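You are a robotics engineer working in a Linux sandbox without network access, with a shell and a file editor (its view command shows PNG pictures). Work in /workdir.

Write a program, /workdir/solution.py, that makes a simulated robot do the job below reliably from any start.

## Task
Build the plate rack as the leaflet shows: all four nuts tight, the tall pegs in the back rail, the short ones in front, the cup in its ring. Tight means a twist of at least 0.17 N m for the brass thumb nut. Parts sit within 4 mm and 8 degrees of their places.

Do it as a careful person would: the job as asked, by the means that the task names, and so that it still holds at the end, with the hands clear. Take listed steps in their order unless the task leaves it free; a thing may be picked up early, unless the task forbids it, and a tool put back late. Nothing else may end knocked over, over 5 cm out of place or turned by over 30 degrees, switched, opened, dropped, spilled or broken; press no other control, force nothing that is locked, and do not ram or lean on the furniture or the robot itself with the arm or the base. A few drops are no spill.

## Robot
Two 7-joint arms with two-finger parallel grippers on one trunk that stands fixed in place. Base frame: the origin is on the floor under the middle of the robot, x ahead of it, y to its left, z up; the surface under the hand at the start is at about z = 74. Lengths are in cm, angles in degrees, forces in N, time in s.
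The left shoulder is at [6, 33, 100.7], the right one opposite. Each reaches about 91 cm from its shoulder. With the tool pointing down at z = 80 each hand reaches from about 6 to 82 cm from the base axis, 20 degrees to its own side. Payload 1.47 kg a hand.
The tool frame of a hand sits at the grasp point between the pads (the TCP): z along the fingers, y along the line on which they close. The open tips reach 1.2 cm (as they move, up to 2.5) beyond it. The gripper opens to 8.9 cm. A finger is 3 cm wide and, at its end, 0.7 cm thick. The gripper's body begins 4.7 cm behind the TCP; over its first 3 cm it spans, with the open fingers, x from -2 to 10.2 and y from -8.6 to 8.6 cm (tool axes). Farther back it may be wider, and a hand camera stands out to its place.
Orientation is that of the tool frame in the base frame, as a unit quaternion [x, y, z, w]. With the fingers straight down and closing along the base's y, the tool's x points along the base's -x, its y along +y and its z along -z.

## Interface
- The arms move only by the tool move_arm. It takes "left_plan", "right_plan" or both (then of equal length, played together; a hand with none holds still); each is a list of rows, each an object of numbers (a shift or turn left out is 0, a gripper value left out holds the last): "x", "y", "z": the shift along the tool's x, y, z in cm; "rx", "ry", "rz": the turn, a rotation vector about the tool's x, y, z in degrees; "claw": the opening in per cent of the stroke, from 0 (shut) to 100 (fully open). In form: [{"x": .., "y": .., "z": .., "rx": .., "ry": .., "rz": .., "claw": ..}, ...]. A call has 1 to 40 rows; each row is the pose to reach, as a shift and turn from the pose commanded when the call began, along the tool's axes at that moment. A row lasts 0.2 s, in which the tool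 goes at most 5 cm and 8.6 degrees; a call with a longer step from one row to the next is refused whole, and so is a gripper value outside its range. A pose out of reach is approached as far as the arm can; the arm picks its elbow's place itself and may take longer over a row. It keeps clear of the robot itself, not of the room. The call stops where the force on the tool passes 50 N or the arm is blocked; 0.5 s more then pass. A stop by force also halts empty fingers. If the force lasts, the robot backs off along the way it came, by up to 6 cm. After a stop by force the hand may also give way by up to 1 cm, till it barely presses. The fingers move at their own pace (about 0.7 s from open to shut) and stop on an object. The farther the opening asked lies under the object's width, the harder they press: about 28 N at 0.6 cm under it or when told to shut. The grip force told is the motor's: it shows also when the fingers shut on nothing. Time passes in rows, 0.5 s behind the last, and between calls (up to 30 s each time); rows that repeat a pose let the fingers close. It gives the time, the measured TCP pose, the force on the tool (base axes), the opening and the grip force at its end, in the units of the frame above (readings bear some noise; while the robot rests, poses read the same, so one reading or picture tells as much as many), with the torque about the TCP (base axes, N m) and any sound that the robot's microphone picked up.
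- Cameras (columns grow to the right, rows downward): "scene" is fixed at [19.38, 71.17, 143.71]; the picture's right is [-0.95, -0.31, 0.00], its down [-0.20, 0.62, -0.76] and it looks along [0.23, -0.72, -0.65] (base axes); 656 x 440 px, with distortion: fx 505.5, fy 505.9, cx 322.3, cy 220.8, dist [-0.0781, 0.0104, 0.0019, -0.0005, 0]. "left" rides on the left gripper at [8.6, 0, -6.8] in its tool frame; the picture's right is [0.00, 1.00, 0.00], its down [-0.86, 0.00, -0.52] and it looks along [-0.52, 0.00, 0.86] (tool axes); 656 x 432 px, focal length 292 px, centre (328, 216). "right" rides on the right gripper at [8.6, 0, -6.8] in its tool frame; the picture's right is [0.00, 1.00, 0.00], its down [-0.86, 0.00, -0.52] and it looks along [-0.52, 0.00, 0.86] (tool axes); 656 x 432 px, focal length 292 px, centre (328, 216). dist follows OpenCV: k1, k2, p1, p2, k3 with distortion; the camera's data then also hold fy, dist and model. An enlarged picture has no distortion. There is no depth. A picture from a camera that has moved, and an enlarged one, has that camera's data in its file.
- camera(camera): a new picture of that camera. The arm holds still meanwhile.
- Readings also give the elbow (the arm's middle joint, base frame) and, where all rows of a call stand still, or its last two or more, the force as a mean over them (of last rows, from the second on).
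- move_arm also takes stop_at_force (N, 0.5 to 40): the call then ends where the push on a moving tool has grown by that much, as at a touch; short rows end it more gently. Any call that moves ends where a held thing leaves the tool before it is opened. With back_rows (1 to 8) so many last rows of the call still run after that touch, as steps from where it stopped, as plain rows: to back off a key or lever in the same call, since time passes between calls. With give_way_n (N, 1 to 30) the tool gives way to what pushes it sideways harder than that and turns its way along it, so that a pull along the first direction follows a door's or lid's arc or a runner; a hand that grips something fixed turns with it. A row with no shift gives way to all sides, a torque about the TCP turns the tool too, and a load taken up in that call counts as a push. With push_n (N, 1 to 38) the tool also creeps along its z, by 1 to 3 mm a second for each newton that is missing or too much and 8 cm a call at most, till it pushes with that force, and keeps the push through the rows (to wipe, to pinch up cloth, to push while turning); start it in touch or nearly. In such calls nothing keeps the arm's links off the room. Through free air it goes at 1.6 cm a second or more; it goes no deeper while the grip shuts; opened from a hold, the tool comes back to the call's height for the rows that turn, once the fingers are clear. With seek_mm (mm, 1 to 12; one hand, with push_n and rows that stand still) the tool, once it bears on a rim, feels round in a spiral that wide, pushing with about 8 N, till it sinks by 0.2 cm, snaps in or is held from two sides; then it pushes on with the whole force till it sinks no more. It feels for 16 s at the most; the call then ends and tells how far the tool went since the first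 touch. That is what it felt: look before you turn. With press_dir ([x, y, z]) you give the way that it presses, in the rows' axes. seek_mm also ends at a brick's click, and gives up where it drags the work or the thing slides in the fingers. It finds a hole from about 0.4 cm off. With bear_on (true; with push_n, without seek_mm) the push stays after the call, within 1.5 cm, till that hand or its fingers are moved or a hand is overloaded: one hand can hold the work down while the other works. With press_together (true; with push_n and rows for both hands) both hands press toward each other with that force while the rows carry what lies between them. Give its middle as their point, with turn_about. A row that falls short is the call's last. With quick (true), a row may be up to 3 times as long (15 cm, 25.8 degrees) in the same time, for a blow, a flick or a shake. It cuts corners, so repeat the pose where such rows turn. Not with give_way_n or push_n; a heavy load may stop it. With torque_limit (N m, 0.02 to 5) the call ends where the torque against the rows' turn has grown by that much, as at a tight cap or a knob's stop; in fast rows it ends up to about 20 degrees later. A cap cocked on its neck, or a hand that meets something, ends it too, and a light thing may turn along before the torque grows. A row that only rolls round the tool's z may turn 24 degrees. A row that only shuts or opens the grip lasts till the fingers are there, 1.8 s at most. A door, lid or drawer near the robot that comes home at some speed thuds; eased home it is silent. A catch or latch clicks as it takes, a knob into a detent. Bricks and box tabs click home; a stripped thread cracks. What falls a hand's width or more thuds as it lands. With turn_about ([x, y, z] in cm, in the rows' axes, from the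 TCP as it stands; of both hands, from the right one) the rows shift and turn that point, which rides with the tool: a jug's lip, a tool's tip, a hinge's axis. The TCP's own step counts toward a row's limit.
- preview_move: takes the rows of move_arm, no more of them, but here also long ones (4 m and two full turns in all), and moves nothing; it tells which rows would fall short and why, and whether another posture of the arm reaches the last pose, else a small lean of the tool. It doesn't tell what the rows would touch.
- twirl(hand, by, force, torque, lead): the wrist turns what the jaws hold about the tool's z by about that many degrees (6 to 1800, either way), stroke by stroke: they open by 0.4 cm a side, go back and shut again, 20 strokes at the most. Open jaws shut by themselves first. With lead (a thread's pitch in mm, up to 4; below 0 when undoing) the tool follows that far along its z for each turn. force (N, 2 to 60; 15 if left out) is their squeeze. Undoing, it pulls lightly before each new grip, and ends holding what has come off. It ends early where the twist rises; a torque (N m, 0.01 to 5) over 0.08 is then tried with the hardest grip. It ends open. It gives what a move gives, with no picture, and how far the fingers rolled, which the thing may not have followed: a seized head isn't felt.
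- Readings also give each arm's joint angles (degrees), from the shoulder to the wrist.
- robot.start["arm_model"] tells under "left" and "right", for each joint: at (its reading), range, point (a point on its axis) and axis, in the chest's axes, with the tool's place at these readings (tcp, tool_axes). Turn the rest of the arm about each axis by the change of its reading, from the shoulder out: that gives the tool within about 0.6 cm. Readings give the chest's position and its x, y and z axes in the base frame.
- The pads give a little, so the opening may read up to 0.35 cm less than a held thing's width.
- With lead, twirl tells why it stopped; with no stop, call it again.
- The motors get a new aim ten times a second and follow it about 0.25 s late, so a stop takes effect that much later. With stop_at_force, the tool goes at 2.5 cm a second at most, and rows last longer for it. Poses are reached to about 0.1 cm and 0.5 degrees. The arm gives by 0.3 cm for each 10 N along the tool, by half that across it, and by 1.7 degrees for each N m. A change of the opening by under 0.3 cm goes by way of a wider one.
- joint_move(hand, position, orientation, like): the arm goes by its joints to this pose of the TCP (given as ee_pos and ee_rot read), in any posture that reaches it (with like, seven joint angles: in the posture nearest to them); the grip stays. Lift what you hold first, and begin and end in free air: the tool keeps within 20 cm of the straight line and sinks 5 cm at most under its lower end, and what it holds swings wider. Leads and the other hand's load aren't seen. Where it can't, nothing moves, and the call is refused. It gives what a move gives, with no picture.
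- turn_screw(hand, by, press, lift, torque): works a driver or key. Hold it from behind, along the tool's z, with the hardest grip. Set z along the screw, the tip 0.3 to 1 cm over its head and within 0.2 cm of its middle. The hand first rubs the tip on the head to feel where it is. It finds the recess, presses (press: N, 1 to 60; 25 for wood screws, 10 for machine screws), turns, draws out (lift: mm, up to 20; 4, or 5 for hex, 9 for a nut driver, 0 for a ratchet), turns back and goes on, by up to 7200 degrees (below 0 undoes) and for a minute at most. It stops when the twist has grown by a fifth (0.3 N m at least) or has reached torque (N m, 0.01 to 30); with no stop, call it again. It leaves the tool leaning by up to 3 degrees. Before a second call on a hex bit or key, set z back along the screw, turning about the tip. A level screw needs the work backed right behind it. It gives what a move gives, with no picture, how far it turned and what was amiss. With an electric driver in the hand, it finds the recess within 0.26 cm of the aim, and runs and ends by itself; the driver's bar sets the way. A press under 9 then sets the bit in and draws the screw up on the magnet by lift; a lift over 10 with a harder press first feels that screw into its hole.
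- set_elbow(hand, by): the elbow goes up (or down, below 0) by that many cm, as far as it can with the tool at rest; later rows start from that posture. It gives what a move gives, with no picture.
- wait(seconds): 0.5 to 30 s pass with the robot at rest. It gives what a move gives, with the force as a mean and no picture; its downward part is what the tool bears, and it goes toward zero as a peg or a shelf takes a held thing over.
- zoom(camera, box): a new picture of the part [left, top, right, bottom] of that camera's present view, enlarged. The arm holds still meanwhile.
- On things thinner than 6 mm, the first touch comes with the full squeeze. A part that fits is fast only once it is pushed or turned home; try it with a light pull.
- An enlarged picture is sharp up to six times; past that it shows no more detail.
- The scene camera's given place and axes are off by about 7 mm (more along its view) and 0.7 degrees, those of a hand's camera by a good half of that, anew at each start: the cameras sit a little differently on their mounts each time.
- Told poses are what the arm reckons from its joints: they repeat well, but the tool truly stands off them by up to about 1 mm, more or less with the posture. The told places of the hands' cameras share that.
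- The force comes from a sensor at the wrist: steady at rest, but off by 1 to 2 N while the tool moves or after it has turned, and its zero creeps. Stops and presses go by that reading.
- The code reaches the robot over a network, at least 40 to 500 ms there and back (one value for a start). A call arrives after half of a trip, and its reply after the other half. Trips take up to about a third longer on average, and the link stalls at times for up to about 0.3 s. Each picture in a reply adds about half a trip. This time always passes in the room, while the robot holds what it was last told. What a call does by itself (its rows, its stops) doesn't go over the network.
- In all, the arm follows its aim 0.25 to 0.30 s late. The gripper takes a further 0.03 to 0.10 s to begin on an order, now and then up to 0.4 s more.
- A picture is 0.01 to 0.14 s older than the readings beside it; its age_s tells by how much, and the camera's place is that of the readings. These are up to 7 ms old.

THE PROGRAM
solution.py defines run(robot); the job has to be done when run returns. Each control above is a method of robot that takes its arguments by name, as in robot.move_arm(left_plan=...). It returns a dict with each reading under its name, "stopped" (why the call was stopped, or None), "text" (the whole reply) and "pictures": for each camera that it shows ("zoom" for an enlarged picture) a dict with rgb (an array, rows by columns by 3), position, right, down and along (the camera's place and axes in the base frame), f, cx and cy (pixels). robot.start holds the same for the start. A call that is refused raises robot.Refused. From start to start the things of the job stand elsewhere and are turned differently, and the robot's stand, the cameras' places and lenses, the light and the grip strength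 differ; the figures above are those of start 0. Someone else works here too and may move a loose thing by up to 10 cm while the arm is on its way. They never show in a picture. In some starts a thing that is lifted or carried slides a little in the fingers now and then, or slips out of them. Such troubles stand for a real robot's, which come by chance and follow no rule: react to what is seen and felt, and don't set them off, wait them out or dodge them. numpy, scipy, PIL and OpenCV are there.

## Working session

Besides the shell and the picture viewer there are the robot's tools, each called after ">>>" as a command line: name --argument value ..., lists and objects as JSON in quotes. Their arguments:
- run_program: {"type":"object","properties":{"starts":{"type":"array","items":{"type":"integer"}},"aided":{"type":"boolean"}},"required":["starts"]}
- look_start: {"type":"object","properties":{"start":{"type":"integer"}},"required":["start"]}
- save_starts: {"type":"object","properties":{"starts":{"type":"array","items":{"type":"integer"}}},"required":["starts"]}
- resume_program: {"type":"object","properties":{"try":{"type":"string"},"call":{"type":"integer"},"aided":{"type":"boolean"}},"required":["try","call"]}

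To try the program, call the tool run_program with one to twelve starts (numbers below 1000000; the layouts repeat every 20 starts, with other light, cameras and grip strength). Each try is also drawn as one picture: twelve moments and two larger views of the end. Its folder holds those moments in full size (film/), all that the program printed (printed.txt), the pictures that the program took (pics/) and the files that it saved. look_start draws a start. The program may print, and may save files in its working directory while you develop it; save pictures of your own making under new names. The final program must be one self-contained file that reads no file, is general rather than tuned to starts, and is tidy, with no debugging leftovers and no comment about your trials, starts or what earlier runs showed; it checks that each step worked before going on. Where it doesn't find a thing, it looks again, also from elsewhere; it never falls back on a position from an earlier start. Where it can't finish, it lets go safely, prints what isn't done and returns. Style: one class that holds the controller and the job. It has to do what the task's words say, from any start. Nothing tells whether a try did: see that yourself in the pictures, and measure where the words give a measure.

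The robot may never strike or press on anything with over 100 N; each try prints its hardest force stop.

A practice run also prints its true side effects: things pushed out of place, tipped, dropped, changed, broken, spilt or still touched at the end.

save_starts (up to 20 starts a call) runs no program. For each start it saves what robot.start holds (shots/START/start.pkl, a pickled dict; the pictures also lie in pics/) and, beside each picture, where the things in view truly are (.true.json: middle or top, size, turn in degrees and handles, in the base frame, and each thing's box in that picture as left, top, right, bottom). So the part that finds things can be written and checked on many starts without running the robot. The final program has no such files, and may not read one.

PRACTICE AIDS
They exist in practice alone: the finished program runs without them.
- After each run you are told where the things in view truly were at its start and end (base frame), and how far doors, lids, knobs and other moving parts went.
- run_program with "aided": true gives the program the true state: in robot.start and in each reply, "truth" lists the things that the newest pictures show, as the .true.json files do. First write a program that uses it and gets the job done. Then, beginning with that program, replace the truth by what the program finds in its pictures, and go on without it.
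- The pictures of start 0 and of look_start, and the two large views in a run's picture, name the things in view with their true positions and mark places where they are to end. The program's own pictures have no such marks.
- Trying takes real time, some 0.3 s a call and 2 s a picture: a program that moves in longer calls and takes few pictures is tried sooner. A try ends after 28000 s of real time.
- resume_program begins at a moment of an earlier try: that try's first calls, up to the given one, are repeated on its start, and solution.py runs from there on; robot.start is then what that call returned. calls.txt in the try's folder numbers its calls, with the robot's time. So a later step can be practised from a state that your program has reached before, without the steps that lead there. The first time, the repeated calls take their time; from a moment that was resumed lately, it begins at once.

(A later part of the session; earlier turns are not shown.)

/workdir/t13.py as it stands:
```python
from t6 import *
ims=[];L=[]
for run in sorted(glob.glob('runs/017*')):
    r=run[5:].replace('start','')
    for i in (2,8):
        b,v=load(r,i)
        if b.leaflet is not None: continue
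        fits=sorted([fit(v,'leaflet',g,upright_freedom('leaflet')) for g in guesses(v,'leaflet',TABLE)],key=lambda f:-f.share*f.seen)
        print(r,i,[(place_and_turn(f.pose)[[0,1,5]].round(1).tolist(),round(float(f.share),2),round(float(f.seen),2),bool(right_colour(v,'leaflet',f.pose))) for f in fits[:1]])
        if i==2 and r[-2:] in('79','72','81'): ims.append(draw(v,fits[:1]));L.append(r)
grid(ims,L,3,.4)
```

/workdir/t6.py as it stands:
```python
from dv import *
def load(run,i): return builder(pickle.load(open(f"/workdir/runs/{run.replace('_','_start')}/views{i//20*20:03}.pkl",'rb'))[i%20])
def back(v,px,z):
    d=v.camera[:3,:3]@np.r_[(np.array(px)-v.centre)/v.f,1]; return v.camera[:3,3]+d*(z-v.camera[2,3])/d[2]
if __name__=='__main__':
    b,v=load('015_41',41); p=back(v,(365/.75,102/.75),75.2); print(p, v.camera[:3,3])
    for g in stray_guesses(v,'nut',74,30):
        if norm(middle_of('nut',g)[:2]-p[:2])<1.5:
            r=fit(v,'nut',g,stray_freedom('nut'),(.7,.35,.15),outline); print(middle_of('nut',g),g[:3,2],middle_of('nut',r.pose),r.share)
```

>>> run_program --starts '[80,82,83,85,86,89,90,91,96,99,101,107]'

```text
start 80: the program ran to its end; ended at 1092 s after 538 calls; force stops 0; side effects: none; picture: runs/018_start80/film.png
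truly, at the start (base frame, cm): blue drip board middle [52.7, 5.8, 76.8], turned -91.0 degrees; notched bearer middle [48.7, 28.8, 75.0], turned -96.0 degrees; peg rail middle [30.4, 6.2, 75.0], turned -87.0 degrees; notched bearer middle [55.9, 35.2, 75.0], turned -91.0 degrees; peg rail middle [36.8, 6.2, 75.0], turned -83.0 degrees; short peg middle [59.7, -24.4, 77.9], turned -83.0 degrees; short peg middle [56.1, -24.8, 77.9], turned -83.0 degrees; short peg middle [52.6, -25.3, 77.9], turned -83.0 degrees; short peg middle [49.0, -25.7, 77.9], turned -83.0 degrees; short peg middle [45.4, -26.1, 77.9], turned -83.0 degrees; tall peg middle [60.4, -29.9, 80.1], turned -83.0 degrees; tall peg middle [56.8, -30.4, 80.1], turned -83.0 degrees; tall peg middle [53.2, -30.8, 80.1], turned -83.0 degrees; tall peg middle [49.7, -31.2, 80.1], turned -83.0 degrees; tall peg middle [46.1, -31.7, 80.1], turned -83.0 degrees; cutlery cup middle [34.3, 32.9, 78.5], turned -77.0 degrees
truly, at the end (base frame, cm): blue drip board middle [52.2, 5.8, 76.8], turned -90.0 degrees; notched bearer middle [52.2, -1.5, 76.2], turned -90.0 degrees; peg rail middle [56.4, 9.8, 77.4], turned -90.0 degrees; notched bearer middle [52.2, 21.0, 76.2], turned -89.0 degrees; peg rail middle [48.0, 9.9, 77.4], turned -90.0 degrees; short peg middle [59.7, -24.4, 77.9], turned -83.0 degrees; short peg middle [56.1, -24.8, 77.9], turned -83.0 degrees; short peg middle [52.6, -25.3, 77.9], turned -83.0 degrees; short peg middle [49.0, -25.7, 77.9], turned -83.0 degrees; short peg middle [45.4, -26.1, 77.9], turned -83.0 degrees; tall peg middle [60.4, -29.9, 80.1], turned -83.0 degrees; tall peg middle [56.8, -30.4, 80.1], turned -83.0 degrees; tall peg middle [53.2, -30.8, 80.1], turned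 -83.0 degrees; tall peg middle [49.7, -31.2, 80.1], turned -83.0 degrees; tall peg middle [46.1, -31.7, 80.1], turned -83.0 degrees; cutlery cup middle [34.3, 32.9, 78.5], turned -77.0 degrees

start 82: the program ran to its end; ended at 1574 s after 685 calls; force stops 1, the hardest at 50 N; side effects: none; picture: runs/018_start82/film.png
truly, at the start (base frame, cm): blue drip board middle [60.6, 23.2, 76.8], turned -86.0 degrees; notched bearer middle [59.8, 51.2, 75.0], turned -79.0 degrees; peg rail middle [42.7, 24.4, 75.0], turned -83.0 degrees; notched bearer middle [43.5, 57.5, 75.0], turned -63.0 degrees; peg rail middle [48.3, 23.1, 75.0], turned -90.0 degrees; short peg middle [75.2, -2.7, 77.9], turned -90.0 degrees; short peg middle [71.6, -2.7, 77.9], turned -90.0 degrees; short peg middle [68.0, -2.7, 77.9], turned -90.0 degrees; short peg middle [64.4, -2.7, 77.9], turned -90.0 degrees; short peg middle [60.8, -2.7, 77.9], turned -90.0 degrees; tall peg middle [75.2, -8.3, 80.1], turned -90.0 degrees; tall peg middle [71.6, -8.3, 80.1], turned -90.0 degrees; tall peg middle [68.0, -8.3, 80.1], turned -90.0 degrees; tall peg middle [64.4, -8.3, 80.1], turned -90.0 degrees; tall peg middle [60.8, -8.3, 80.1], turned -90.0 degrees; cutlery cup middle [46.5, 46.3, 78.5], turned -103.0 degrees
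truly, at the end (base frame, cm): blue drip board middle [60.5, 23.2, 76.8], turned -86.0 degrees; notched bearer middle [59.6, 38.3, 76.2], turned -86.0 degrees; peg rail middle [64.5, 27.4, 77.4], turned -86.0 degrees; notched bearer middle [60.9, 16.0, 76.2], turned -86.0 degrees; peg rail middle [56.1, 26.9, 77.4], turned -87.0 degrees; short peg middle [75.2, -2.7, 77.9], turned -90.0 degrees; short peg middle [71.6, -2.7, 77.9], turned -90.0 degrees; short peg middle [68.0, -2.7, 77.9], turned -90.0 degrees; short peg middle [64.4, -2.7, 77.9], turned -90.0 degrees; short peg middle [60.8, -2.7, 77.9], turned -90.0 degrees; tall peg middle [75.2, -8.3, 80.1], turned -90.0 degrees; tall peg middle [71.6, -8.3, 80.1], turned -90.0 degrees; tall peg middle [68.0, -8.3, 80.1], turned -90.0 degrees; tall peg middle [64.4, -8.3, 80.1], turned -90.0 degrees; tall peg middle [60.8, -8.3, 80.1], turned -90.0 degrees; cutlery cup middle [46.5, 46.3, 78.5], turned -103.0 degrees
FAIL 7 the hands cannot get at the nut

start 83: the program ran to its end; ended at 790 s after 406 calls; force stops 0; side effects: none; picture: runs/018_start83/film.png
truly, at the start (base frame, cm): blue drip board middle [44.8, 16.4, 76.8], turned -90.0 degrees; notched bearer middle [43.8, 40.2, 75.0], turned 102.0 degrees; peg rail middle [26.3, 26.6, 75.0], turned -87.0 degrees; notched bearer middle [49.2, 48.5, 75.0], turned 77.0 degrees; peg rail middle [32.6, 17.4, 75.0], turned -88.0 degrees; short peg middle [55.0, -10.1, 77.9], turned -109.0 degrees; short peg middle [51.6, -8.9, 77.9], turned -109.0 degrees; short peg middle [48.2, -7.7, 77.9], turned -109.0 degrees; short peg middle [44.8, -6.6, 77.9], turned -109.0 degrees; short peg middle [41.4, -5.4, 77.9], turned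 -109.0 degrees; tall peg middle [53.2, -15.4, 80.1], turned -109.0 degrees; tall peg middle [49.8, -14.2, 80.1], turned -109.0 degrees; tall peg middle [46.4, -13.0, 80.1], turned -109.0 degrees; tall peg middle [43.0, -11.9, 80.1], turned -109.0 degrees; tall peg middle [39.6, -10.7, 80.1], turned -109.0 degrees; cutlery cup middle [33.2, 50.8, 78.5], turned -104.0 degrees
truly, at the end (base frame, cm): blue drip board middle [44.5, 16.4, 76.8], turned -90.0 degrees; notched bearer middle [44.5, 9.2, 76.2], turned 89.0 degrees; peg rail middle [48.8, 20.4, 77.4], turned -90.0 degrees; notched bearer middle [44.6, 31.6, 76.2], turned 90.0 degrees; peg rail middle [40.3, 20.5, 77.4], turned -90.0 degrees; short peg middle [55.0, -10.1, 77.9], turned -109.0 degrees; short peg middle [51.6, -8.9, 77.9], turned -109.0 degrees; short peg middle [48.2, -7.7, 77.9], turned -109.0 degrees; short peg middle [44.8, -6.6, 77.9], turned -109.0 degrees; short peg middle [41.4, -5.4, 77.9], turned -109.0 degrees; tall peg middle [53.2, -15.4, 80.1], turned -109.0 degrees; tall peg middle [49.8, -14.2, 80.1], turned -109.0 degrees; tall peg middle [46.4, -13.0, 80.1], turned -109.0 degrees; tall peg middle [43.0, -11.9, 80.1], turned -109.0 degrees; tall peg middle [39.6, -10.7, 80.1], turned -109.0 degrees; cutlery cup middle [33.2, 50.8, 78.5], turned -104.0 degrees
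FAIL 7 the hands cannot get at the nut

start 85: the program ran to its end; ended at 1018 s after 535 calls; force stops 0; side effects: none; picture: runs/018_start85/film.png
truly, at the start (base frame, cm): blue drip board middle [46.4, 15.5, 76.8], turned -95.0 degrees; notched bearer middle [48.1, 37.4, 75.0], turned -90.0 degrees; peg rail middle [26.5, 13.5, 75.0], turned -83.0 degrees; notched bearer middle [53.8, 45.6, 75.0], turned -89.0 degrees; peg rail middle [33.3, 13.1, 75.0], turned -90.0 degrees; short peg middle [51.6, -11.6, 77.9], turned -101.0 degrees; short peg middle [48.1, -10.9, 77.9], turned -101.0 degrees; short peg middle [44.5, -10.2, 77.9], turned -101.0 degrees; short peg middle [41.0, -9.5, 77.9], turned -101.0 degrees; short peg middle [37.5, -8.8, 77.9], turned -101.0 degrees; tall peg middle [50.5, -17.1, 80.1], turned -101.0 degrees; tall peg middle [47.0, -16.4, 80.1], turned -101.0 degrees; tall peg middle [43.5, -15.7, 80.1], turned -101.0 degrees; tall peg middle [39.9, -15.0, 80.1], turned -101.0 degrees; tall peg middle [36.4, -14.3, 80.1], turned -101.0 degrees; cutlery cup middle [30.4, 41.6, 78.5], turned -119.0 degrees
truly, at the end (base frame, cm): blue drip board middle [46.1, 15.6, 76.8], turned -95.0 degrees; notched bearer middle [45.3, 8.4, 76.2], turned -95.0 degrees; peg rail middle [50.6, 19.1, 77.4], turned -96.0 degrees; notched bearer middle [47.5, 30.7, 76.2], turned -95.0 degrees; peg rail middle [42.2, 20.0, 77.4], turned -95.0 degrees; short peg middle [51.6, -11.6, 77.9], turned -101.0 degrees; short peg middle [48.1, -10.9, 77.9], turned -101.0 degrees; short peg middle [44.5, -10.2, 77.9], turned -101.0 degrees; short peg middle [41.0, -9.5, 77.9], turned -101.0 degrees; short peg middle [37.5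, -8.8, 77.9], turned -101.0 degrees; tall peg middle [50.5, -17.1, 80.1], turned -101.0 degrees; tall peg middle [47.0, -16.4, 80.1], turned -101.0 degrees; tall peg middle [43.5, -15.7, 80.1], turned -101.0 degrees; tall peg middle [39.9, -15.0, 80.1], turned -101.0 degrees; tall peg middle [36.4, -14.3, 80.1], turned -101.0 degrees; cutlery cup middle [30.4, 41.6, 78.5], turned -119.0 degrees

start 86: the program ran to its end; ended at 1209 s after 537 calls; force stops 0; side effects: none; picture: runs/018_start86/film.png
truly, at the start (base frame, cm): blue drip board middle [51.4, 6.6, 76.8], turned -91.0 degrees; notched bearer middle [48.5, 27.7, 75.0], turned -92.0 degrees; peg rail middle [30.2, 16.4, 75.0], turned -91.0 degrees; notched bearer middle [56.0, 37.8, 75.0], turned 101.0 degrees; peg rail middle [38.3, 9.8, 75.0], turned -99.0 degrees; short peg middle [56.0, -17.6, 77.9], turned -74.0 degrees; short peg middle [52.5, -18.6, 77.9], turned -74.0 degrees; short peg middle [49.1, -19.6, 77.9], turned -74.0 degrees; short peg middle [45.6, -20.5, 77.9], turned -74.0 degrees; short peg middle [42.1, -21.5, 77.9], turned -74.0 degrees; tall peg middle [57.5, -23.0, 80.1], turned -74.0 degrees; tall peg middle [54.0, -24.0, 80.1], turned -74.0 degrees; tall peg middle [50.6, -25.0, 80.1], turned -74.0 degrees; tall peg middle [47.1, -25.9, 80.1], turned -74.0 degrees; tall peg middle [43.7, -26.9, 80.1], turned -74.0 degrees; cutlery cup middle [39.2, 36.6, 78.5], turned -98.0 degrees
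truly, at the end (base frame, cm): blue drip board middle [51.2, 6.6, 76.8], turned -91.0 degrees; notched bearer middle [51.1, -0.6, 76.2], turned -91.0 degrees; peg rail middle [55.5, 10.5, 77.4], turned -91.0 degrees; notched bearer middle [51.4, 21.7, 76.2], turned 89.0 degrees; peg rail middle [47.0, 10.6, 77.4], turned -91.0 degrees; cutlery cup middle [39.2, 36.6, 78.5], turned -98.0 degrees; brass thumb nut middle [47.2, 21.8, 79.1], turned 128.0 degrees; brass thumb nut middle [55.3, -0.7, 79.1], turned 6.0 degrees; brass thumb nut middle [46.9, -0.6, 79.1], turned -165.0 degrees; brass thumb nut middle [55.6, 21.7, 79.1], turned 172.0 degrees; plate rack leaflet middle [67.6, 11.5, 88.8], turned -92.0 degrees; peg holder middle [50.0, -22.2, 75.3], turned -164.0 degrees

start 89: the program ran to its end; ended at 918 s after 387 calls; force stops 0; side effects: none; picture: runs/018_start89/film.png
truly, at the start (base frame, cm): blue drip board middle [54.9, 16.3, 76.8], turned -91.0 degrees; notched bearer middle [55.2, 38.6, 75.0], turned -85.0 degrees; peg rail middle [38.8, 15.0, 75.0], turned -89.0 degrees; notched bearer middle [42.6, 46.1, 75.0], turned -115.0 degrees; peg rail middle [43.4, 11.5, 75.0], turned -89.0 degrees; short peg middle [67.5, -17.6, 77.9], turned -119.0 degrees; short peg middle [64.4, -15.9, 77.9], turned -119.0 degrees; short peg middle [61.2, -14.1, 77.9], turned -119.0 degrees; short peg middle [58.1, -12.4, 77.9], turned -119.0 degrees; short peg middle [55.0, -10.6, 77.9], turned -119.0 degrees; tall peg middle [64.8, -22.5, 80.1], turned -119.0 degrees; tall peg middle [61.7, -20.8, 80.1], turned -119.0 degrees; tall peg middle [58.5, -19.0, 80.1], turned -119.0 degrees; tall peg middle [55.4, -17.3, 80.1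], turned -119.0 degrees; tall peg middle [52.2, -15.5, 80.1], turned -119.0 degrees; cutlery cup middle [38.2, 36.0, 78.5], turned -120.0 degrees
truly, at the end (base frame, cm): blue drip board middle [54.7, 16.4, 76.8], turned -91.0 degrees; notched bearer middle [55.0, 31.6, 76.2], turned -92.0 degrees; peg rail middle [58.9, 20.3, 77.4], turned -91.0 degrees; notched bearer middle [54.5, 9.2, 76.2], turned -91.0 degrees; peg rail middle [50.5, 20.4, 77.4], turned -91.0 degrees; short peg middle [67.5, -17.6, 77.9], turned -119.0 degrees; short peg middle [64.4, -15.9, 77.9], turned -119.0 degrees; short peg middle [61.2, -14.1, 77.9], turned -119.0 degrees; short peg middle [58.1, -12.4, 77.9], turned -119.0 degrees; short peg middle [55.0, -10.6, 77.9], turned -119.0 degrees; tall peg middle [64.8, -22.5, 80.1], turned -119.0 degrees; tall peg middle [61.7, -20.8, 80.1], turned -119.0 degrees; tall peg middle [58.5, -19.0, 80.1], turned -119.0 degrees; tall peg middle [55.4, -17.3, 80.1], turned -119.0 degrees; tall peg middle [52.2, -15.5, 80.1], turned -119.0 degrees; cutlery cup middle [38.2, 36.0, 78.5], turned -120.0 degrees
FAIL 6 a step went wrong time and again

start 90: the program ran to its end; ended at 920 s after 367 calls; force stops 0; side effects: none; picture: runs/018_start90/film.png
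truly, at the start (base frame, cm): blue drip board middle [57.3, 2.0, 76.8], turned -91.0 degrees; notched bearer middle [56.1, 26.6, 75.0], turned -98.0 degrees; peg rail middle [34.6, -1.3, 75.0], turned -91.0 degrees; notched bearer middle [62.8, 34.5, 75.0], turned -92.0 degrees; peg rail middle [43.4, 6.3, 75.0], turned -76.0 degrees; short peg middle [66.9, -26.8, 77.9], turned -105.0 degrees; short peg middle [63.4, -25.9, 77.9], turned -105.0 degrees; short peg middle [59.9, -25.0, 77.9], turned -105.0 degrees; short peg middle [56.4, -24.1, 77.9], turned -105.0 degrees; short peg middle [52.9, -23.2, 77.9], turned -105.0 degrees; tall peg middle [65.5, -32.2, 80.1], turned -105.0 degrees; tall peg middle [62.0, -31.3, 80.1], turned -105.0 degrees; tall peg middle [58.5, -30.4, 80.1], turned -105.0 degrees; tall peg middle [55.0, -29.5, 80.1], turned -105.0 degrees; tall peg middle [51.5, -28.6, 80.1], turned -105.0 degrees; cutlery cup middle [41.0, 28.7, 78.5], turned 18.0 degrees
truly, at the end (base frame, cm): blue drip board middle [57.2, 2.0, 76.8], turned -91.0 degrees; notched bearer middle [57.2, -5.1, 76.2], turned -91.0 degrees; peg rail middle [61.5, 6.0, 77.4], turned -91.0 degrees; notched bearer middle [57.4, 17.2, 76.2], turned -91.0 degrees; peg rail middle [53.1, 6.1, 77.4], turned -91.0 degrees; short peg middle [66.9, -26.8, 77.9], turned -105.0 degrees; short peg middle [63.4, -25.9, 77.9], turned -105.0 degrees; short peg middle [59.9, -25.0, 77.9], turned -105.0 degrees; short peg middle [56.4, -24.1, 77.9], turned -105.0 degrees; short peg middle [52.9, -23.2, 77.9], turned -105.0 degrees; tall peg middle [65.5, -32.2, 80.1], turned -105.0 degrees; tall peg middle [62.0, -31.3, 80.1], turned -105.0 degrees; tall peg middle [58.5, -30.4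, 80.1], turned -105.0 degrees; tall peg middle [55.0, -29.5, 80.1], turned -105.0 degrees; tall peg middle [51.5, -28.6, 80.1], turned -105.0 degrees; cutlery cup middle [41.0, 28.7, 78.5], turned 18.0 degrees
FAIL 5 a step went wrong time and again

start 91: the program ran to its end; ended at 1805 s after 695 calls; force stops 0; side effects: none; picture: runs/018_start91/film.png
truly, at the start (base frame, cm): blue drip board middle [55.4, 11.5, 76.8], turned -88.0 degrees; notched bearer middle [53.1, 37.8, 75.0], turned -43.0 degrees; peg rail middle [35.3, 18.5, 75.0], turned -89.0 degrees; notched bearer middle [52.3, 47.5, 75.0], turned -96.0 degrees; peg rail middle [42.8, 16.8, 75.0], turned -85.0 degrees; short peg middle [60.6, -18.7, 77.9], turned -124.0 degrees; short peg middle [57.6, -16.7, 77.9], turned -124.0 degrees; short peg middle [54.6, -14.7, 77.9], turned -124.0 degrees; short peg middle [51.6, -12.7, 77.9], turned -124.0 degrees; short peg middle [48.6, -10.7, 77.9], turned -124.0 degrees; tall peg middle [57.5, -23.4, 80.1], turned -124.0 degrees; tall peg middle [54.5, -21.4, 80.1], turned -124.0 degrees; tall peg middle [51.5, -19.4, 80.1], turned -124.0 degrees; tall peg middle [48.5, -17.4, 80.1], turned -124.0 degrees; tall peg middle [45.5, -15.4, 80.1], turned -124.0 degrees; cutlery cup middle [38.2, 40.1, 78.5], turned 32.0 degrees
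truly, at the end (base frame, cm): blue drip board middle [55.2, 11.6, 76.8], turned -88.0 degrees; notched bearer middle [55.4, 4.4, 76.2], turned -88.0 degrees; peg rail middle [59.2, 15.7, 77.4], turned -88.0 degrees; notched bearer middle [54.7, 26.7, 76.2], turned -88.0 degrees; peg rail middle [50.8, 15.4, 77.4], turned -88.0 degrees; short peg middle [60.6, -18.7, 77.9], turned -124.0 degrees; short peg middle [57.6, -16.7, 77.9], turned -124.0 degrees; short peg middle [54.6, -14.7, 77.9], turned -124.0 degrees; short peg middle [51.6, -12.7, 77.9], turned -124.0 degrees; short peg middle [48.6, -10.7, 77.9], turned -124.0 degrees; tall peg middle [57.5, -23.4, 80.1], turned -124.0 degrees; tall peg middle [54.5, -21.4, 80.1], turned -124.0 degrees; tall peg middle [51.5, -19.4, 80.1], turned -124.0 degrees; tall peg middle [48.5, -17.4, 80.1], turned -124.0 degrees; tall peg middle [45.5, -15.4, 80.1], turned -124.0 degrees; cutlery cup middle [38.2, 40.1, 78.5], turned 32.0 degrees

start 96: the program ran to its end; ended at 1021 s after 402 calls; force stops 0; side effects: none; picture: runs/018_start96/film.png
truly, at the start (base frame, cm): blue drip board middle [61.7, 16.9, 76.8], turned -92.0 degrees; notched bearer middle [62.2, 42.4, 75.0], turned -113.0 degrees; peg rail middle [39.7, 17.3, 75.0], turned -91.0 degrees; notched bearer middle [68.5, 49.8, 75.0], turned -88.0 degrees; peg rail middle [47.3, 21.4, 75.0], turned -78.0 degrees; short peg middle [66.9, -4.8, 77.9], turned -87.0 degrees; short peg middle [63.3, -5.0, 77.9], turned -87.0 degrees; short peg middle [59.7, -5.2, 77.9], turned -87.0 degrees; short peg middle [56.1, -5.3, 77.9], turned -87.0 degrees; short peg middle [52.6, -5.5, 77.9], turned -87.0 degrees; tall peg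 middle [67.2, -10.4, 80.1], turned -87.0 degrees; tall peg middle [63.6, -10.6, 80.1], turned -87.0 degrees; tall peg middle [60.0, -10.7, 80.1], turned -87.0 degrees; tall peg middle [56.4, -10.9, 80.1], turned -87.0 degrees; tall peg middle [52.8, -11.1, 80.1], turned -87.0 degrees; cutlery cup middle [45.9, 42.9, 78.5], turned -4.0 degrees
truly, at the end (base frame, cm): blue drip board middle [61.7, 16.9, 76.8], turned -92.0 degrees; notched bearer middle [61.5, 9.7, 76.2], turned -93.0 degrees; peg rail middle [42.5, 23.0, 75.0], turned -90.0 degrees; notched bearer middle [62.1, 32.1, 76.2], turned -92.0 degrees; peg rail middle [66.0, 20.7, 77.4], turned -92.0 degrees; short peg middle [66.9, -4.8, 77.9], turned -87.0 degrees; short peg middle [63.3, -5.0, 77.9], turned -87.0 degrees; short peg middle [52.6, -5.5, 77.9], turned -87.0 degrees; tall peg middle [67.2, -10.4, 80.1], turned -87.0 degrees; tall peg middle [52.8, -11.1, 80.1], turned -87.0 degrees; cutlery cup middle [45.9, 42.9, 78.5], turned -4.0 degrees; brass thumb nut middle [44.4, 4.2, 74.7], turned -66.0 degrees; brass thumb nut middle [46.6, -2.8, 74.7], turned -98.0 degrees; brass thumb nut middle [46.0, -9.6, 74.7], turned -58.0 degrees; brass thumb nut middle [50.7, -19.4, 74.7], turned -120.0 degrees; spray arm middle [44.5, -63.7, 74.9], turned -90.0 degrees
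FAIL 3 a step went wrong time and again

start 99: the program ran to its end; ended at 96 s after 43 calls; force stops 0; side effects: none; picture: runs/018_start99/film.png
truly, at the start (base frame, cm): blue drip board middle [46.5, 5.8, 76.8], turned -90.0 degrees; notched bearer middle [41.3, 27.5, 75.0], turned 94.0 degrees; peg rail middle [25.8, 9.4, 75.0], turned -94.0 degrees; notched bearer middle [47.4, 35.4, 75.0], turned -91.0 degrees; peg rail middle [31.1, 13.6, 75.0], turned -90.0 degrees; short peg middle [48.1, -17.4, 77.9], turned -91.0 degrees; short peg middle [44.5, -17.3, 77.9], turned -91.0 degrees; short peg middle [40.9, -17.2, 77.9], turned -91.0 degrees; short peg middle [37.3, -17.2, 77.9], turned -91.0 degrees; short peg middle [33.7, -17.1, 77.9], turned -91.0 degrees; tall peg middle [48.0, -23.0, 80.1], turned -91.0 degrees; tall peg middle [44.4, -22.9, 80.1], turned -91.0 degrees; tall peg middle [40.8, -22.8, 80.1], turned -91.0 degrees; tall peg middle [37.2, -22.8, 80.1], turned -91.0 degrees; tall peg middle [33.6, -22.7, 80.1], turned -91.0 degrees; cutlery cup middle [30.9, 36.0, 78.5], turned -159.0 degrees
truly, at the end (base frame, cm): blue drip board middle [46.5, 5.8, 76.8], turned -90.0 degrees; notched bearer middle [41.3, 27.5, 75.0], turned 94.0 degrees; peg rail middle [25.8, 9.4, 75.0], turned -94.0 degrees; notched bearer middle [47.4, 35.4, 75.0], turned -91.0 degrees; peg rail middle [31.1, 13.6, 75.0], turned -90.0 degrees; short peg middle [48.1, -17.4, 77.9], turned -91.0 degrees; short peg middle [44.5, -17.3, 77.9], turned -91.0 degrees; short peg middle [40.9, -17.2, 77.9], turned -91.0 degrees; short peg middle [37.3, -17.2, 77.9], turned -91.0 degrees; short peg middle [33.7, -17.1, 77.9], turned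 -91.0 degrees; tall peg middle [48.0, -23.0, 80.1], turned -91.0 degrees; tall peg middle [44.4, -22.9, 80.1], turned -91.0 degrees; tall peg middle [40.8, -22.8, 80.1], turned -91.0 degrees; tall peg middle [37.2, -22.8, 80.1], turned -91.0 degrees; tall peg middle [33.6, -22.7, 80.1], turned -91.0 degrees; cutlery cup middle [30.9, 36.0, 78.5], turned -159.0 degrees
Traceback (most recent call last):
  File "solution.py", line 1664, in run
    EXPERIMENT(b) if 'EXPERIMENT' in globals() else b.build()
    ~~~~~~~~~~^^^
  File "solution.py", line 1675, in EXPERIMENT
    if not b.mounts: b.persist(4, b.survey)
                     ~~~~~~~~~^^^^^^^^^^^^^
  File "solution.py", line 1579, in persist
    return step(*arguments)
  File "solution.py", line 1137, in survey
    self.find_leaflet()
    ~~~~~~~~~~~~~~~~~^^
  File "solution.py", line 1086, in find_leaflet
    self.leaflet = (leaflets_in(self.view_from_above(likely, 36, 0)) or self.search('leaflet', leaflets_in, [likely]))[0]
                                                                        ~~~~~~~~~~~^^^^^^^^^^^^^^^^^^^^^^^^^^^^^^^^^^
  File "solution.py", line 1058, in search
    raise RuntimeError(f'no {name} is to be seen')
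RuntimeError: no leaflet is to be seen

start 101: the program ran to its end; ended at 1056 s after 551 calls; force stops 0; side effects: none; picture: runs/018_start101/film.png
truly, at the start (base frame, cm): blue drip board middle [47.3, 24.9, 76.8], turned -91.0 degrees; notched bearer middle [33.6, 54.4, 75.0], turned -60.0 degrees; peg rail middle [27.2, 23.2, 75.0], turned -82.0 degrees; notched bearer middle [59.1, 53.8, 75.0], turned -96.0 degrees; peg rail middle [36.2, 35.4, 75.0], turned -89.0 degrees; short peg middle [59.7, -6.0, 77.9], turned -104.0 degrees; short peg middle [56.2, -5.1, 77.9], turned -104.0 degrees; short peg middle [52.7, -4.2, 77.9], turned -104.0 degrees; short peg middle [49.2, -3.4, 77.9], turned -104.0 degrees; short peg middle [45.7, -2.5, 77.9], turned -104.0 degrees; tall peg middle [58.3, -11.4, 80.1], turned -104.0 degrees; tall peg middle [54.8, -10.5, 80.1], turned -104.0 degrees; tall peg middle [51.3, -9.7, 80.1], turned -104.0 degrees; tall peg middle [47.8, -8.8, 80.1], turned -104.0 degrees; tall peg middle [44.3, -7.9, 80.1], turned -104.0 degrees; cutlery cup middle [28.4, 41.8, 78.5], turned 104.0 degrees
truly, at the end (base frame, cm): blue drip board middle [46.5, 24.9, 76.8], turned -91.0 degrees; notched bearer middle [46.4, 17.7, 76.2], turned -91.0 degrees; peg rail middle [50.8, 28.8, 77.4], turned -91.0 degrees; notched bearer middle [46.7, 40.1, 76.2], turned -91.0 degrees; peg rail middle [42.3, 29.0, 77.4], turned -91.0 degrees; short peg middle [56.2, -5.1, 77.9], turned -104.0 degrees; short peg middle [52.7, -4.2, 77.9], turned -104.0 degrees; short peg middle [49.2, -3.4, 77.9], turned -104.0 degrees; short peg middle [45.7, -2.5, 77.9], turned -104.0 degrees; tall peg middle [54.8, -10.5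, 80.1], turned -104.0 degrees; tall peg middle [51.3, -9.7, 80.1], turned -104.0 degrees; tall peg middle [47.8, -8.8, 80.1], turned -104.0 degrees; tall peg middle [44.3, -7.9, 80.1], turned -104.0 degrees; cutlery cup middle [28.4, 41.8, 78.5], turned 104.0 degrees; brass thumb nut middle [42.5, 40.2, 79.1], turned -59.0 degrees; brass thumb nut middle [42.2, 17.8, 79.1], turned 174.0 degrees

start 107: the program ran to its end; ended at 1151 s after 505 calls; force stops 0; side effects: pr nut2 is still touched; picture: runs/018_start107/film.png
truly, at the start (base frame, cm): blue drip board middle [47.9, 7.4, 76.8], turned -89.0 degrees; notched bearer middle [60.1, 37.0, 75.0], turned 113.0 degrees; peg rail middle [27.8, 9.4, 75.0], turned -88.0 degrees; notched bearer middle [43.3, 35.1, 75.0], turned -18.0 degrees; peg rail middle [35.0, 10.9, 75.0], turned -88.0 degrees; short peg middle [50.5, -18.1, 77.9], turned -96.0 degrees; short peg middle [46.9, -17.7, 77.9], turned -96.0 degrees; short peg middle [43.4, -17.3, 77.9], turned -96.0 degrees; short peg middle [39.8, -16.9, 77.9], turned -96.0 degrees; short peg middle [36.2, -16.5, 77.9], turned -96.0 degrees; tall peg middle [49.9, -23.6, 80.1], turned -96.0 degrees; tall peg middle [46.3, -23.2, 80.1], turned -96.0 degrees; tall peg middle [42.7, -22.8, 80.1], turned -96.0 degrees; tall peg middle [39.2, -22.4, 80.1], turned -96.0 degrees; tall peg middle [35.6, -22.0, 80.1], turned -96.0 degrees; cutlery cup middle [29.6, 31.5, 78.5], turned 63.0 degrees
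truly, at the end (base frame, cm): blue drip board middle [47.8, 7.5, 76.8], turned -89.0 degrees; notched bearer middle [47.4, 22.7, 76.2], turned 92.0 degrees; peg rail middle [51.9, 11.6, 77.4], turned -89.0 degrees; notched bearer middle [47.9, 0.3, 76.2], turned -89.0 degrees; peg rail middle [43.5, 11.3, 77.4], turned -89.0 degrees; short peg middle [50.5, -18.1, 77.9], turned -96.0 degrees; short peg middle [46.9, -17.7, 77.9], turned -96.0 degrees; short peg middle [43.4, -17.3, 77.9], turned -96.0 degrees; short peg middle [39.8, -16.9, 77.9], turned -96.0 degrees; short peg middle [36.2, -16.5, 77.9], turned -96.0 degrees; tall peg middle [49.9, -23.6, 80.1], turned -96.0 degrees; tall peg middle [46.3, -23.2, 80.1], turned -96.0 degrees; tall peg middle [42.7, -22.8, 80.1], turned -96.0 degrees; tall peg middle [39.2, -22.4, 80.1], turned -96.0 degrees; tall peg middle [35.6, -22.0, 80.1], turned -96.0 degrees; cutlery cup middle [29.6, 31.5, 78.5], turned 63.0 degrees
elf.bring(target, entry + 1)
    ~~~~~~~~~~^^^^^^^^^^^^^^^^^^^
  File "solution.py", line 1425, in bring
    self.play([self.stance + np.r_[.7 * error, .7 * turn * (abs(turn) > .3), 0]] * 2)
    ~~~~~~~~~^^^^^^^^^^^^^^^^^^^^^^^^^^^^^^^^^^^^^^^^^^^^^^^^^^^^^^^^^^^^^^^^^^^^^^^^
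  File "solution.py", line 713, in play
    stopped = self.call('move_arm', **{f'{self.hand}_plan': rows}, **options)['stopped']
              ~~~~~~~~~^^^^^^^^^^^^^^^^^^^^^^^^^^^^^^^^^^^^^^^^^^^^^^^^^^^^^^
  File "solution.py", line 676, in call
    reply = getattr(self.robot, control)(**arguments)
  File "solution.py", line 1627, in f
    r = getattr(s.r, name)(**k)
           ~~~~~~~~~~~~^^
Refused: row 1 steps farther than a row can; nothing moved
```

```bash
cd /workdir; python3 ev.py 018 | grep -vE '^  [0-9]+: (miss s \([^)]*\) |moved s \([^)]*\) )?D s \(z[0-9.]+ u1.0 [0-9.]+\)$'; export OMP_NUM_THREADS=1; sed -i "s/runs\/017\*/runs\/018*/; s/upright_freedom('leaflet'))/upright_freedom('leaflet',1))/; s/in('79','72','81')/in('99',)/; s/if i==2 and r/if r/" t13.py; python3 t13.py | grep -v "1.0, 1.0, True"; grep -v "^#" runs/018_start99/log.txt | head -3; grep "^#" runs/018_start99/log.txt | sed -n 18,24p | cut -c1-120
```

```text
018_start101 
  1: D s (z75.2 u0.0 0.92) UP s (z75.0 u1.0 0.94) miss s (z75.0 u1.0 0.93)
  6: D heldup
018_start107 
  0: D s (z76.3 u0.0 0.92) UP s (z75.0 u1.0 0.93)
  4: miss s (z74.7 u1.0 0.98)
  7: D s (z75.3 u-0.1 0.97) UP s (z75.2 u0.0 0.97) noreach CRASH
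018_start80 
  1: D s (z75.0 u1.0 0.94) slip s (z74.9 u1.0 0.94)
018_start82 
  3: miss s (z74.9 u1.0 0.96) D s (z78.5 u-0.0 0.85) slip s (z75.1 u-0.0 0.85) UP s (z75.2 u-0.0 0.84) UP s (z75.1 u-0.0 0.86) UP s (z74.9 u1.0 0.98)
  6: D s (z76.3 u0.7 0.93) c36.5 miss s (z76.2 u0.7 0.94) c47.6 DRAW s (z76.5 u-0.0 0.98) c102 miss s (z76.5 u-0.0 1.) c106 DRAW s (z75.7 u1.0 0.86) moved s (z76.1 u-1.0 0.9) c37.6 miss s (z76.1 u-1.0 0.88) c26.8 DRAW s (z76.0 u-1.0 0.88) c39.8 miss s (z75.8 u1.0 0.88) DRAW s (z76.1 u-1.0 0.88) UP s (z75.2 u0.0 0.98)
  7: D s (z74.8 u1.0 0.99) slip s (z74.8 u-1.0 0.98) FAIL
018_start83 
  0: D s (z76.4 u-0.0 0.85) UP s (z75.0 u1.0 0.92)
  7: D s (z74.8 u-1.0 0.87) FAIL
018_start85 
  5: D s (z76.0 u1.0 0.93) miss s (z76.0 u1.0 0.95) DRAW s (z76.0 u1.0 0.94)
018_start86 
  5: D s (z74.8 u-1.0 0.93)
  7: UP s (z75.2 u0.0 0.98) UP s (z74.8 u1.0 0.99)
018_start89 
  3: D heldup
  6: D s (z76.7 u-0.1 0.95) miss s (z76.8 u-0.0 0.79) DRAW s (z76.4 u-0.0 0.87) moved s (z76.8 u0.0 0.81) moved s (z76.8 u-0.0 0.8) moved s (z76.8 u-0.0 0.81) moved s x (z76.8 u0.0 0.77) moved s (z76.9 u0.0 0.79) moved s (z76.6 u-0.0 0.81) moved s (z76.3 u-0.0 0.9) moved s (z76.5 u-0.0 0.81) miss FAIL
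018_start90 
  5: D s (z75.9 u1.0 0.95) miss s (z76.0 u1.0 0.94) DRAW s (z75.9 u1.0 0.88) miss s (z76.2 u1.0 0.97) miss s (z76.0 u1.0 0.97) miss s (z76.0 u1.0 0.94) DRAW s (z76.0 u1.0 0.89) miss s (z76.0 u1.0 0.94) miss s (z75.8 u1.0 0.94) DRAW s (z75.9 u1.0 0.93) miss s (z75.9 u1.0 0.96) DRAW FAIL
018_start91 
  2: D s (z77.0 u1.0 0.9) moved s x*3 s x*3 s x (z75.4 u-0.6 0.65) x s (z76.8 u-0.3 0.66) s x*3 s x s*3 x s (z77.2 u-0.6 0.68) x s x*2 s x s x*2 s x*3 s*2 x
  3: stuck s (z77.4 u1.0 0.92)
  4: D s (z76.6 u-0.0 0.98) c80.4 miss s (z76.6 u-0.0 0.98) c87.9 DRAW s (z76.1 u-1.0 0.92) UP s (z74.8 u1.0 0.99)
  7: D s (z76.6 u-0.0 1.) c56.6 miss s (z76.5 u-0.0 0.99) c72 DRAW s (z76.0 u1.0 0.96)
018_start96 
  2: D s (z77.3 u-1.0 0.79) UP s (z75.0 u-1.0 0.96)
  3: D s (z74.9 u-1.0 0.95) UP s (z75.0 u-1.0 0.97) UP s (z75.0 u-1.0 0.96) UP s (z75.0 u-1.0 0.96) UP s (z75.0 u-1.0 0.98) UP s (z75.0 u-1.0 0.96) UP s (z75.0 u-1.0 0.97) UP s (z75.0 u-1.0 0.98) UP s (z75.0 u-1.0 0.96) UP s (z75.0 u-1.0 0.97) UP s (z75.0 u-1.0 0.98) UP FAIL
018_start99 
  -1: CRASH
018_107 2 [([57.8, 10.2, -89.8], 0.99, 1.0, True)]
018_80 2 [([62.3, 5.6, -89.8], 0.99, 1.0, True)]
018_83 2 [([58.0, 20.3, -90.1], 0.99, 1.0, True)]
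018_85 2 [([58.0, 17.5, -91.1], 0.98, 1.0, True)]
018_85 8 [([58.0, 17.4, -91.1], 0.99, 1.0, True)]
018_91 2 [([67.6, 16.7, -90.9], 0.98, 1.0, True)]
018_99 2 [([57.4, 10.8, -90.5], 1.0, 1.0, False)]
018_99 8 [([21.6, 23.0, -89.7], 0.73, 1.0, False)]
Traceback (most recent call last): File "solution.py", line 1664, in run EXPERIMENT(b) if 'EXPERIMENT' in globals() else b.build() ~~~~~~~~~~^^^ File "solution.py", line 1675, in EXPERIMENT if not b.mounts: b.persist(4, b.survey) ~~~~~~~~~^^^^^^^^^^^^^ File "solution.py", line 1579, in persist return step(*arguments) File "solution.py", line 1137, in survey self.find_leaflet() ~~~~~~~~~~~~~~~~~^^ File "solution.py", line 1086, in find_leaflet self.leaflet = (leaflets_in(self.view_from_above(likely, 36, 0)) or self.search('leaflet', leaflets_in, [likely]))[0] ~~~~~~~~~~~^^^^^^^^^^^^^^^^^^^^^^^^^^^^^^^^^^ File "solution.py", line 1058, in search raise RuntimeError(f'no {name} is to be seen') RuntimeError: no leaflet is to be seen
#18 t39.1 l mv 21 [38.91 -18.59 101.91] [-10.8 30.1 -0.] o8.89/0 J 18 56 62 80 ez 127
#19 t40.2 l set_elbow {'by': 25} [38.91 -18.63 101.95] [-10.8 30.1 -0.] o8.89/0 J 25 46 59 78 ez 127
#20 V7 view_from_above 1
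#21 t46.1 l mv 21 [30.33 31.56 103.86] [-3.6 15. 0.1] o8.89/0 J 15 -7 75 8 ez 118
#22 V8 view_from_above 1
#23 t51.8 l mv 20 [30.42 -15.67 103.81] [-0.5 15.2 -0.1] o8.89/0 J 21 53 72 80 ez 129
#24 V9 view_from_above 1
```

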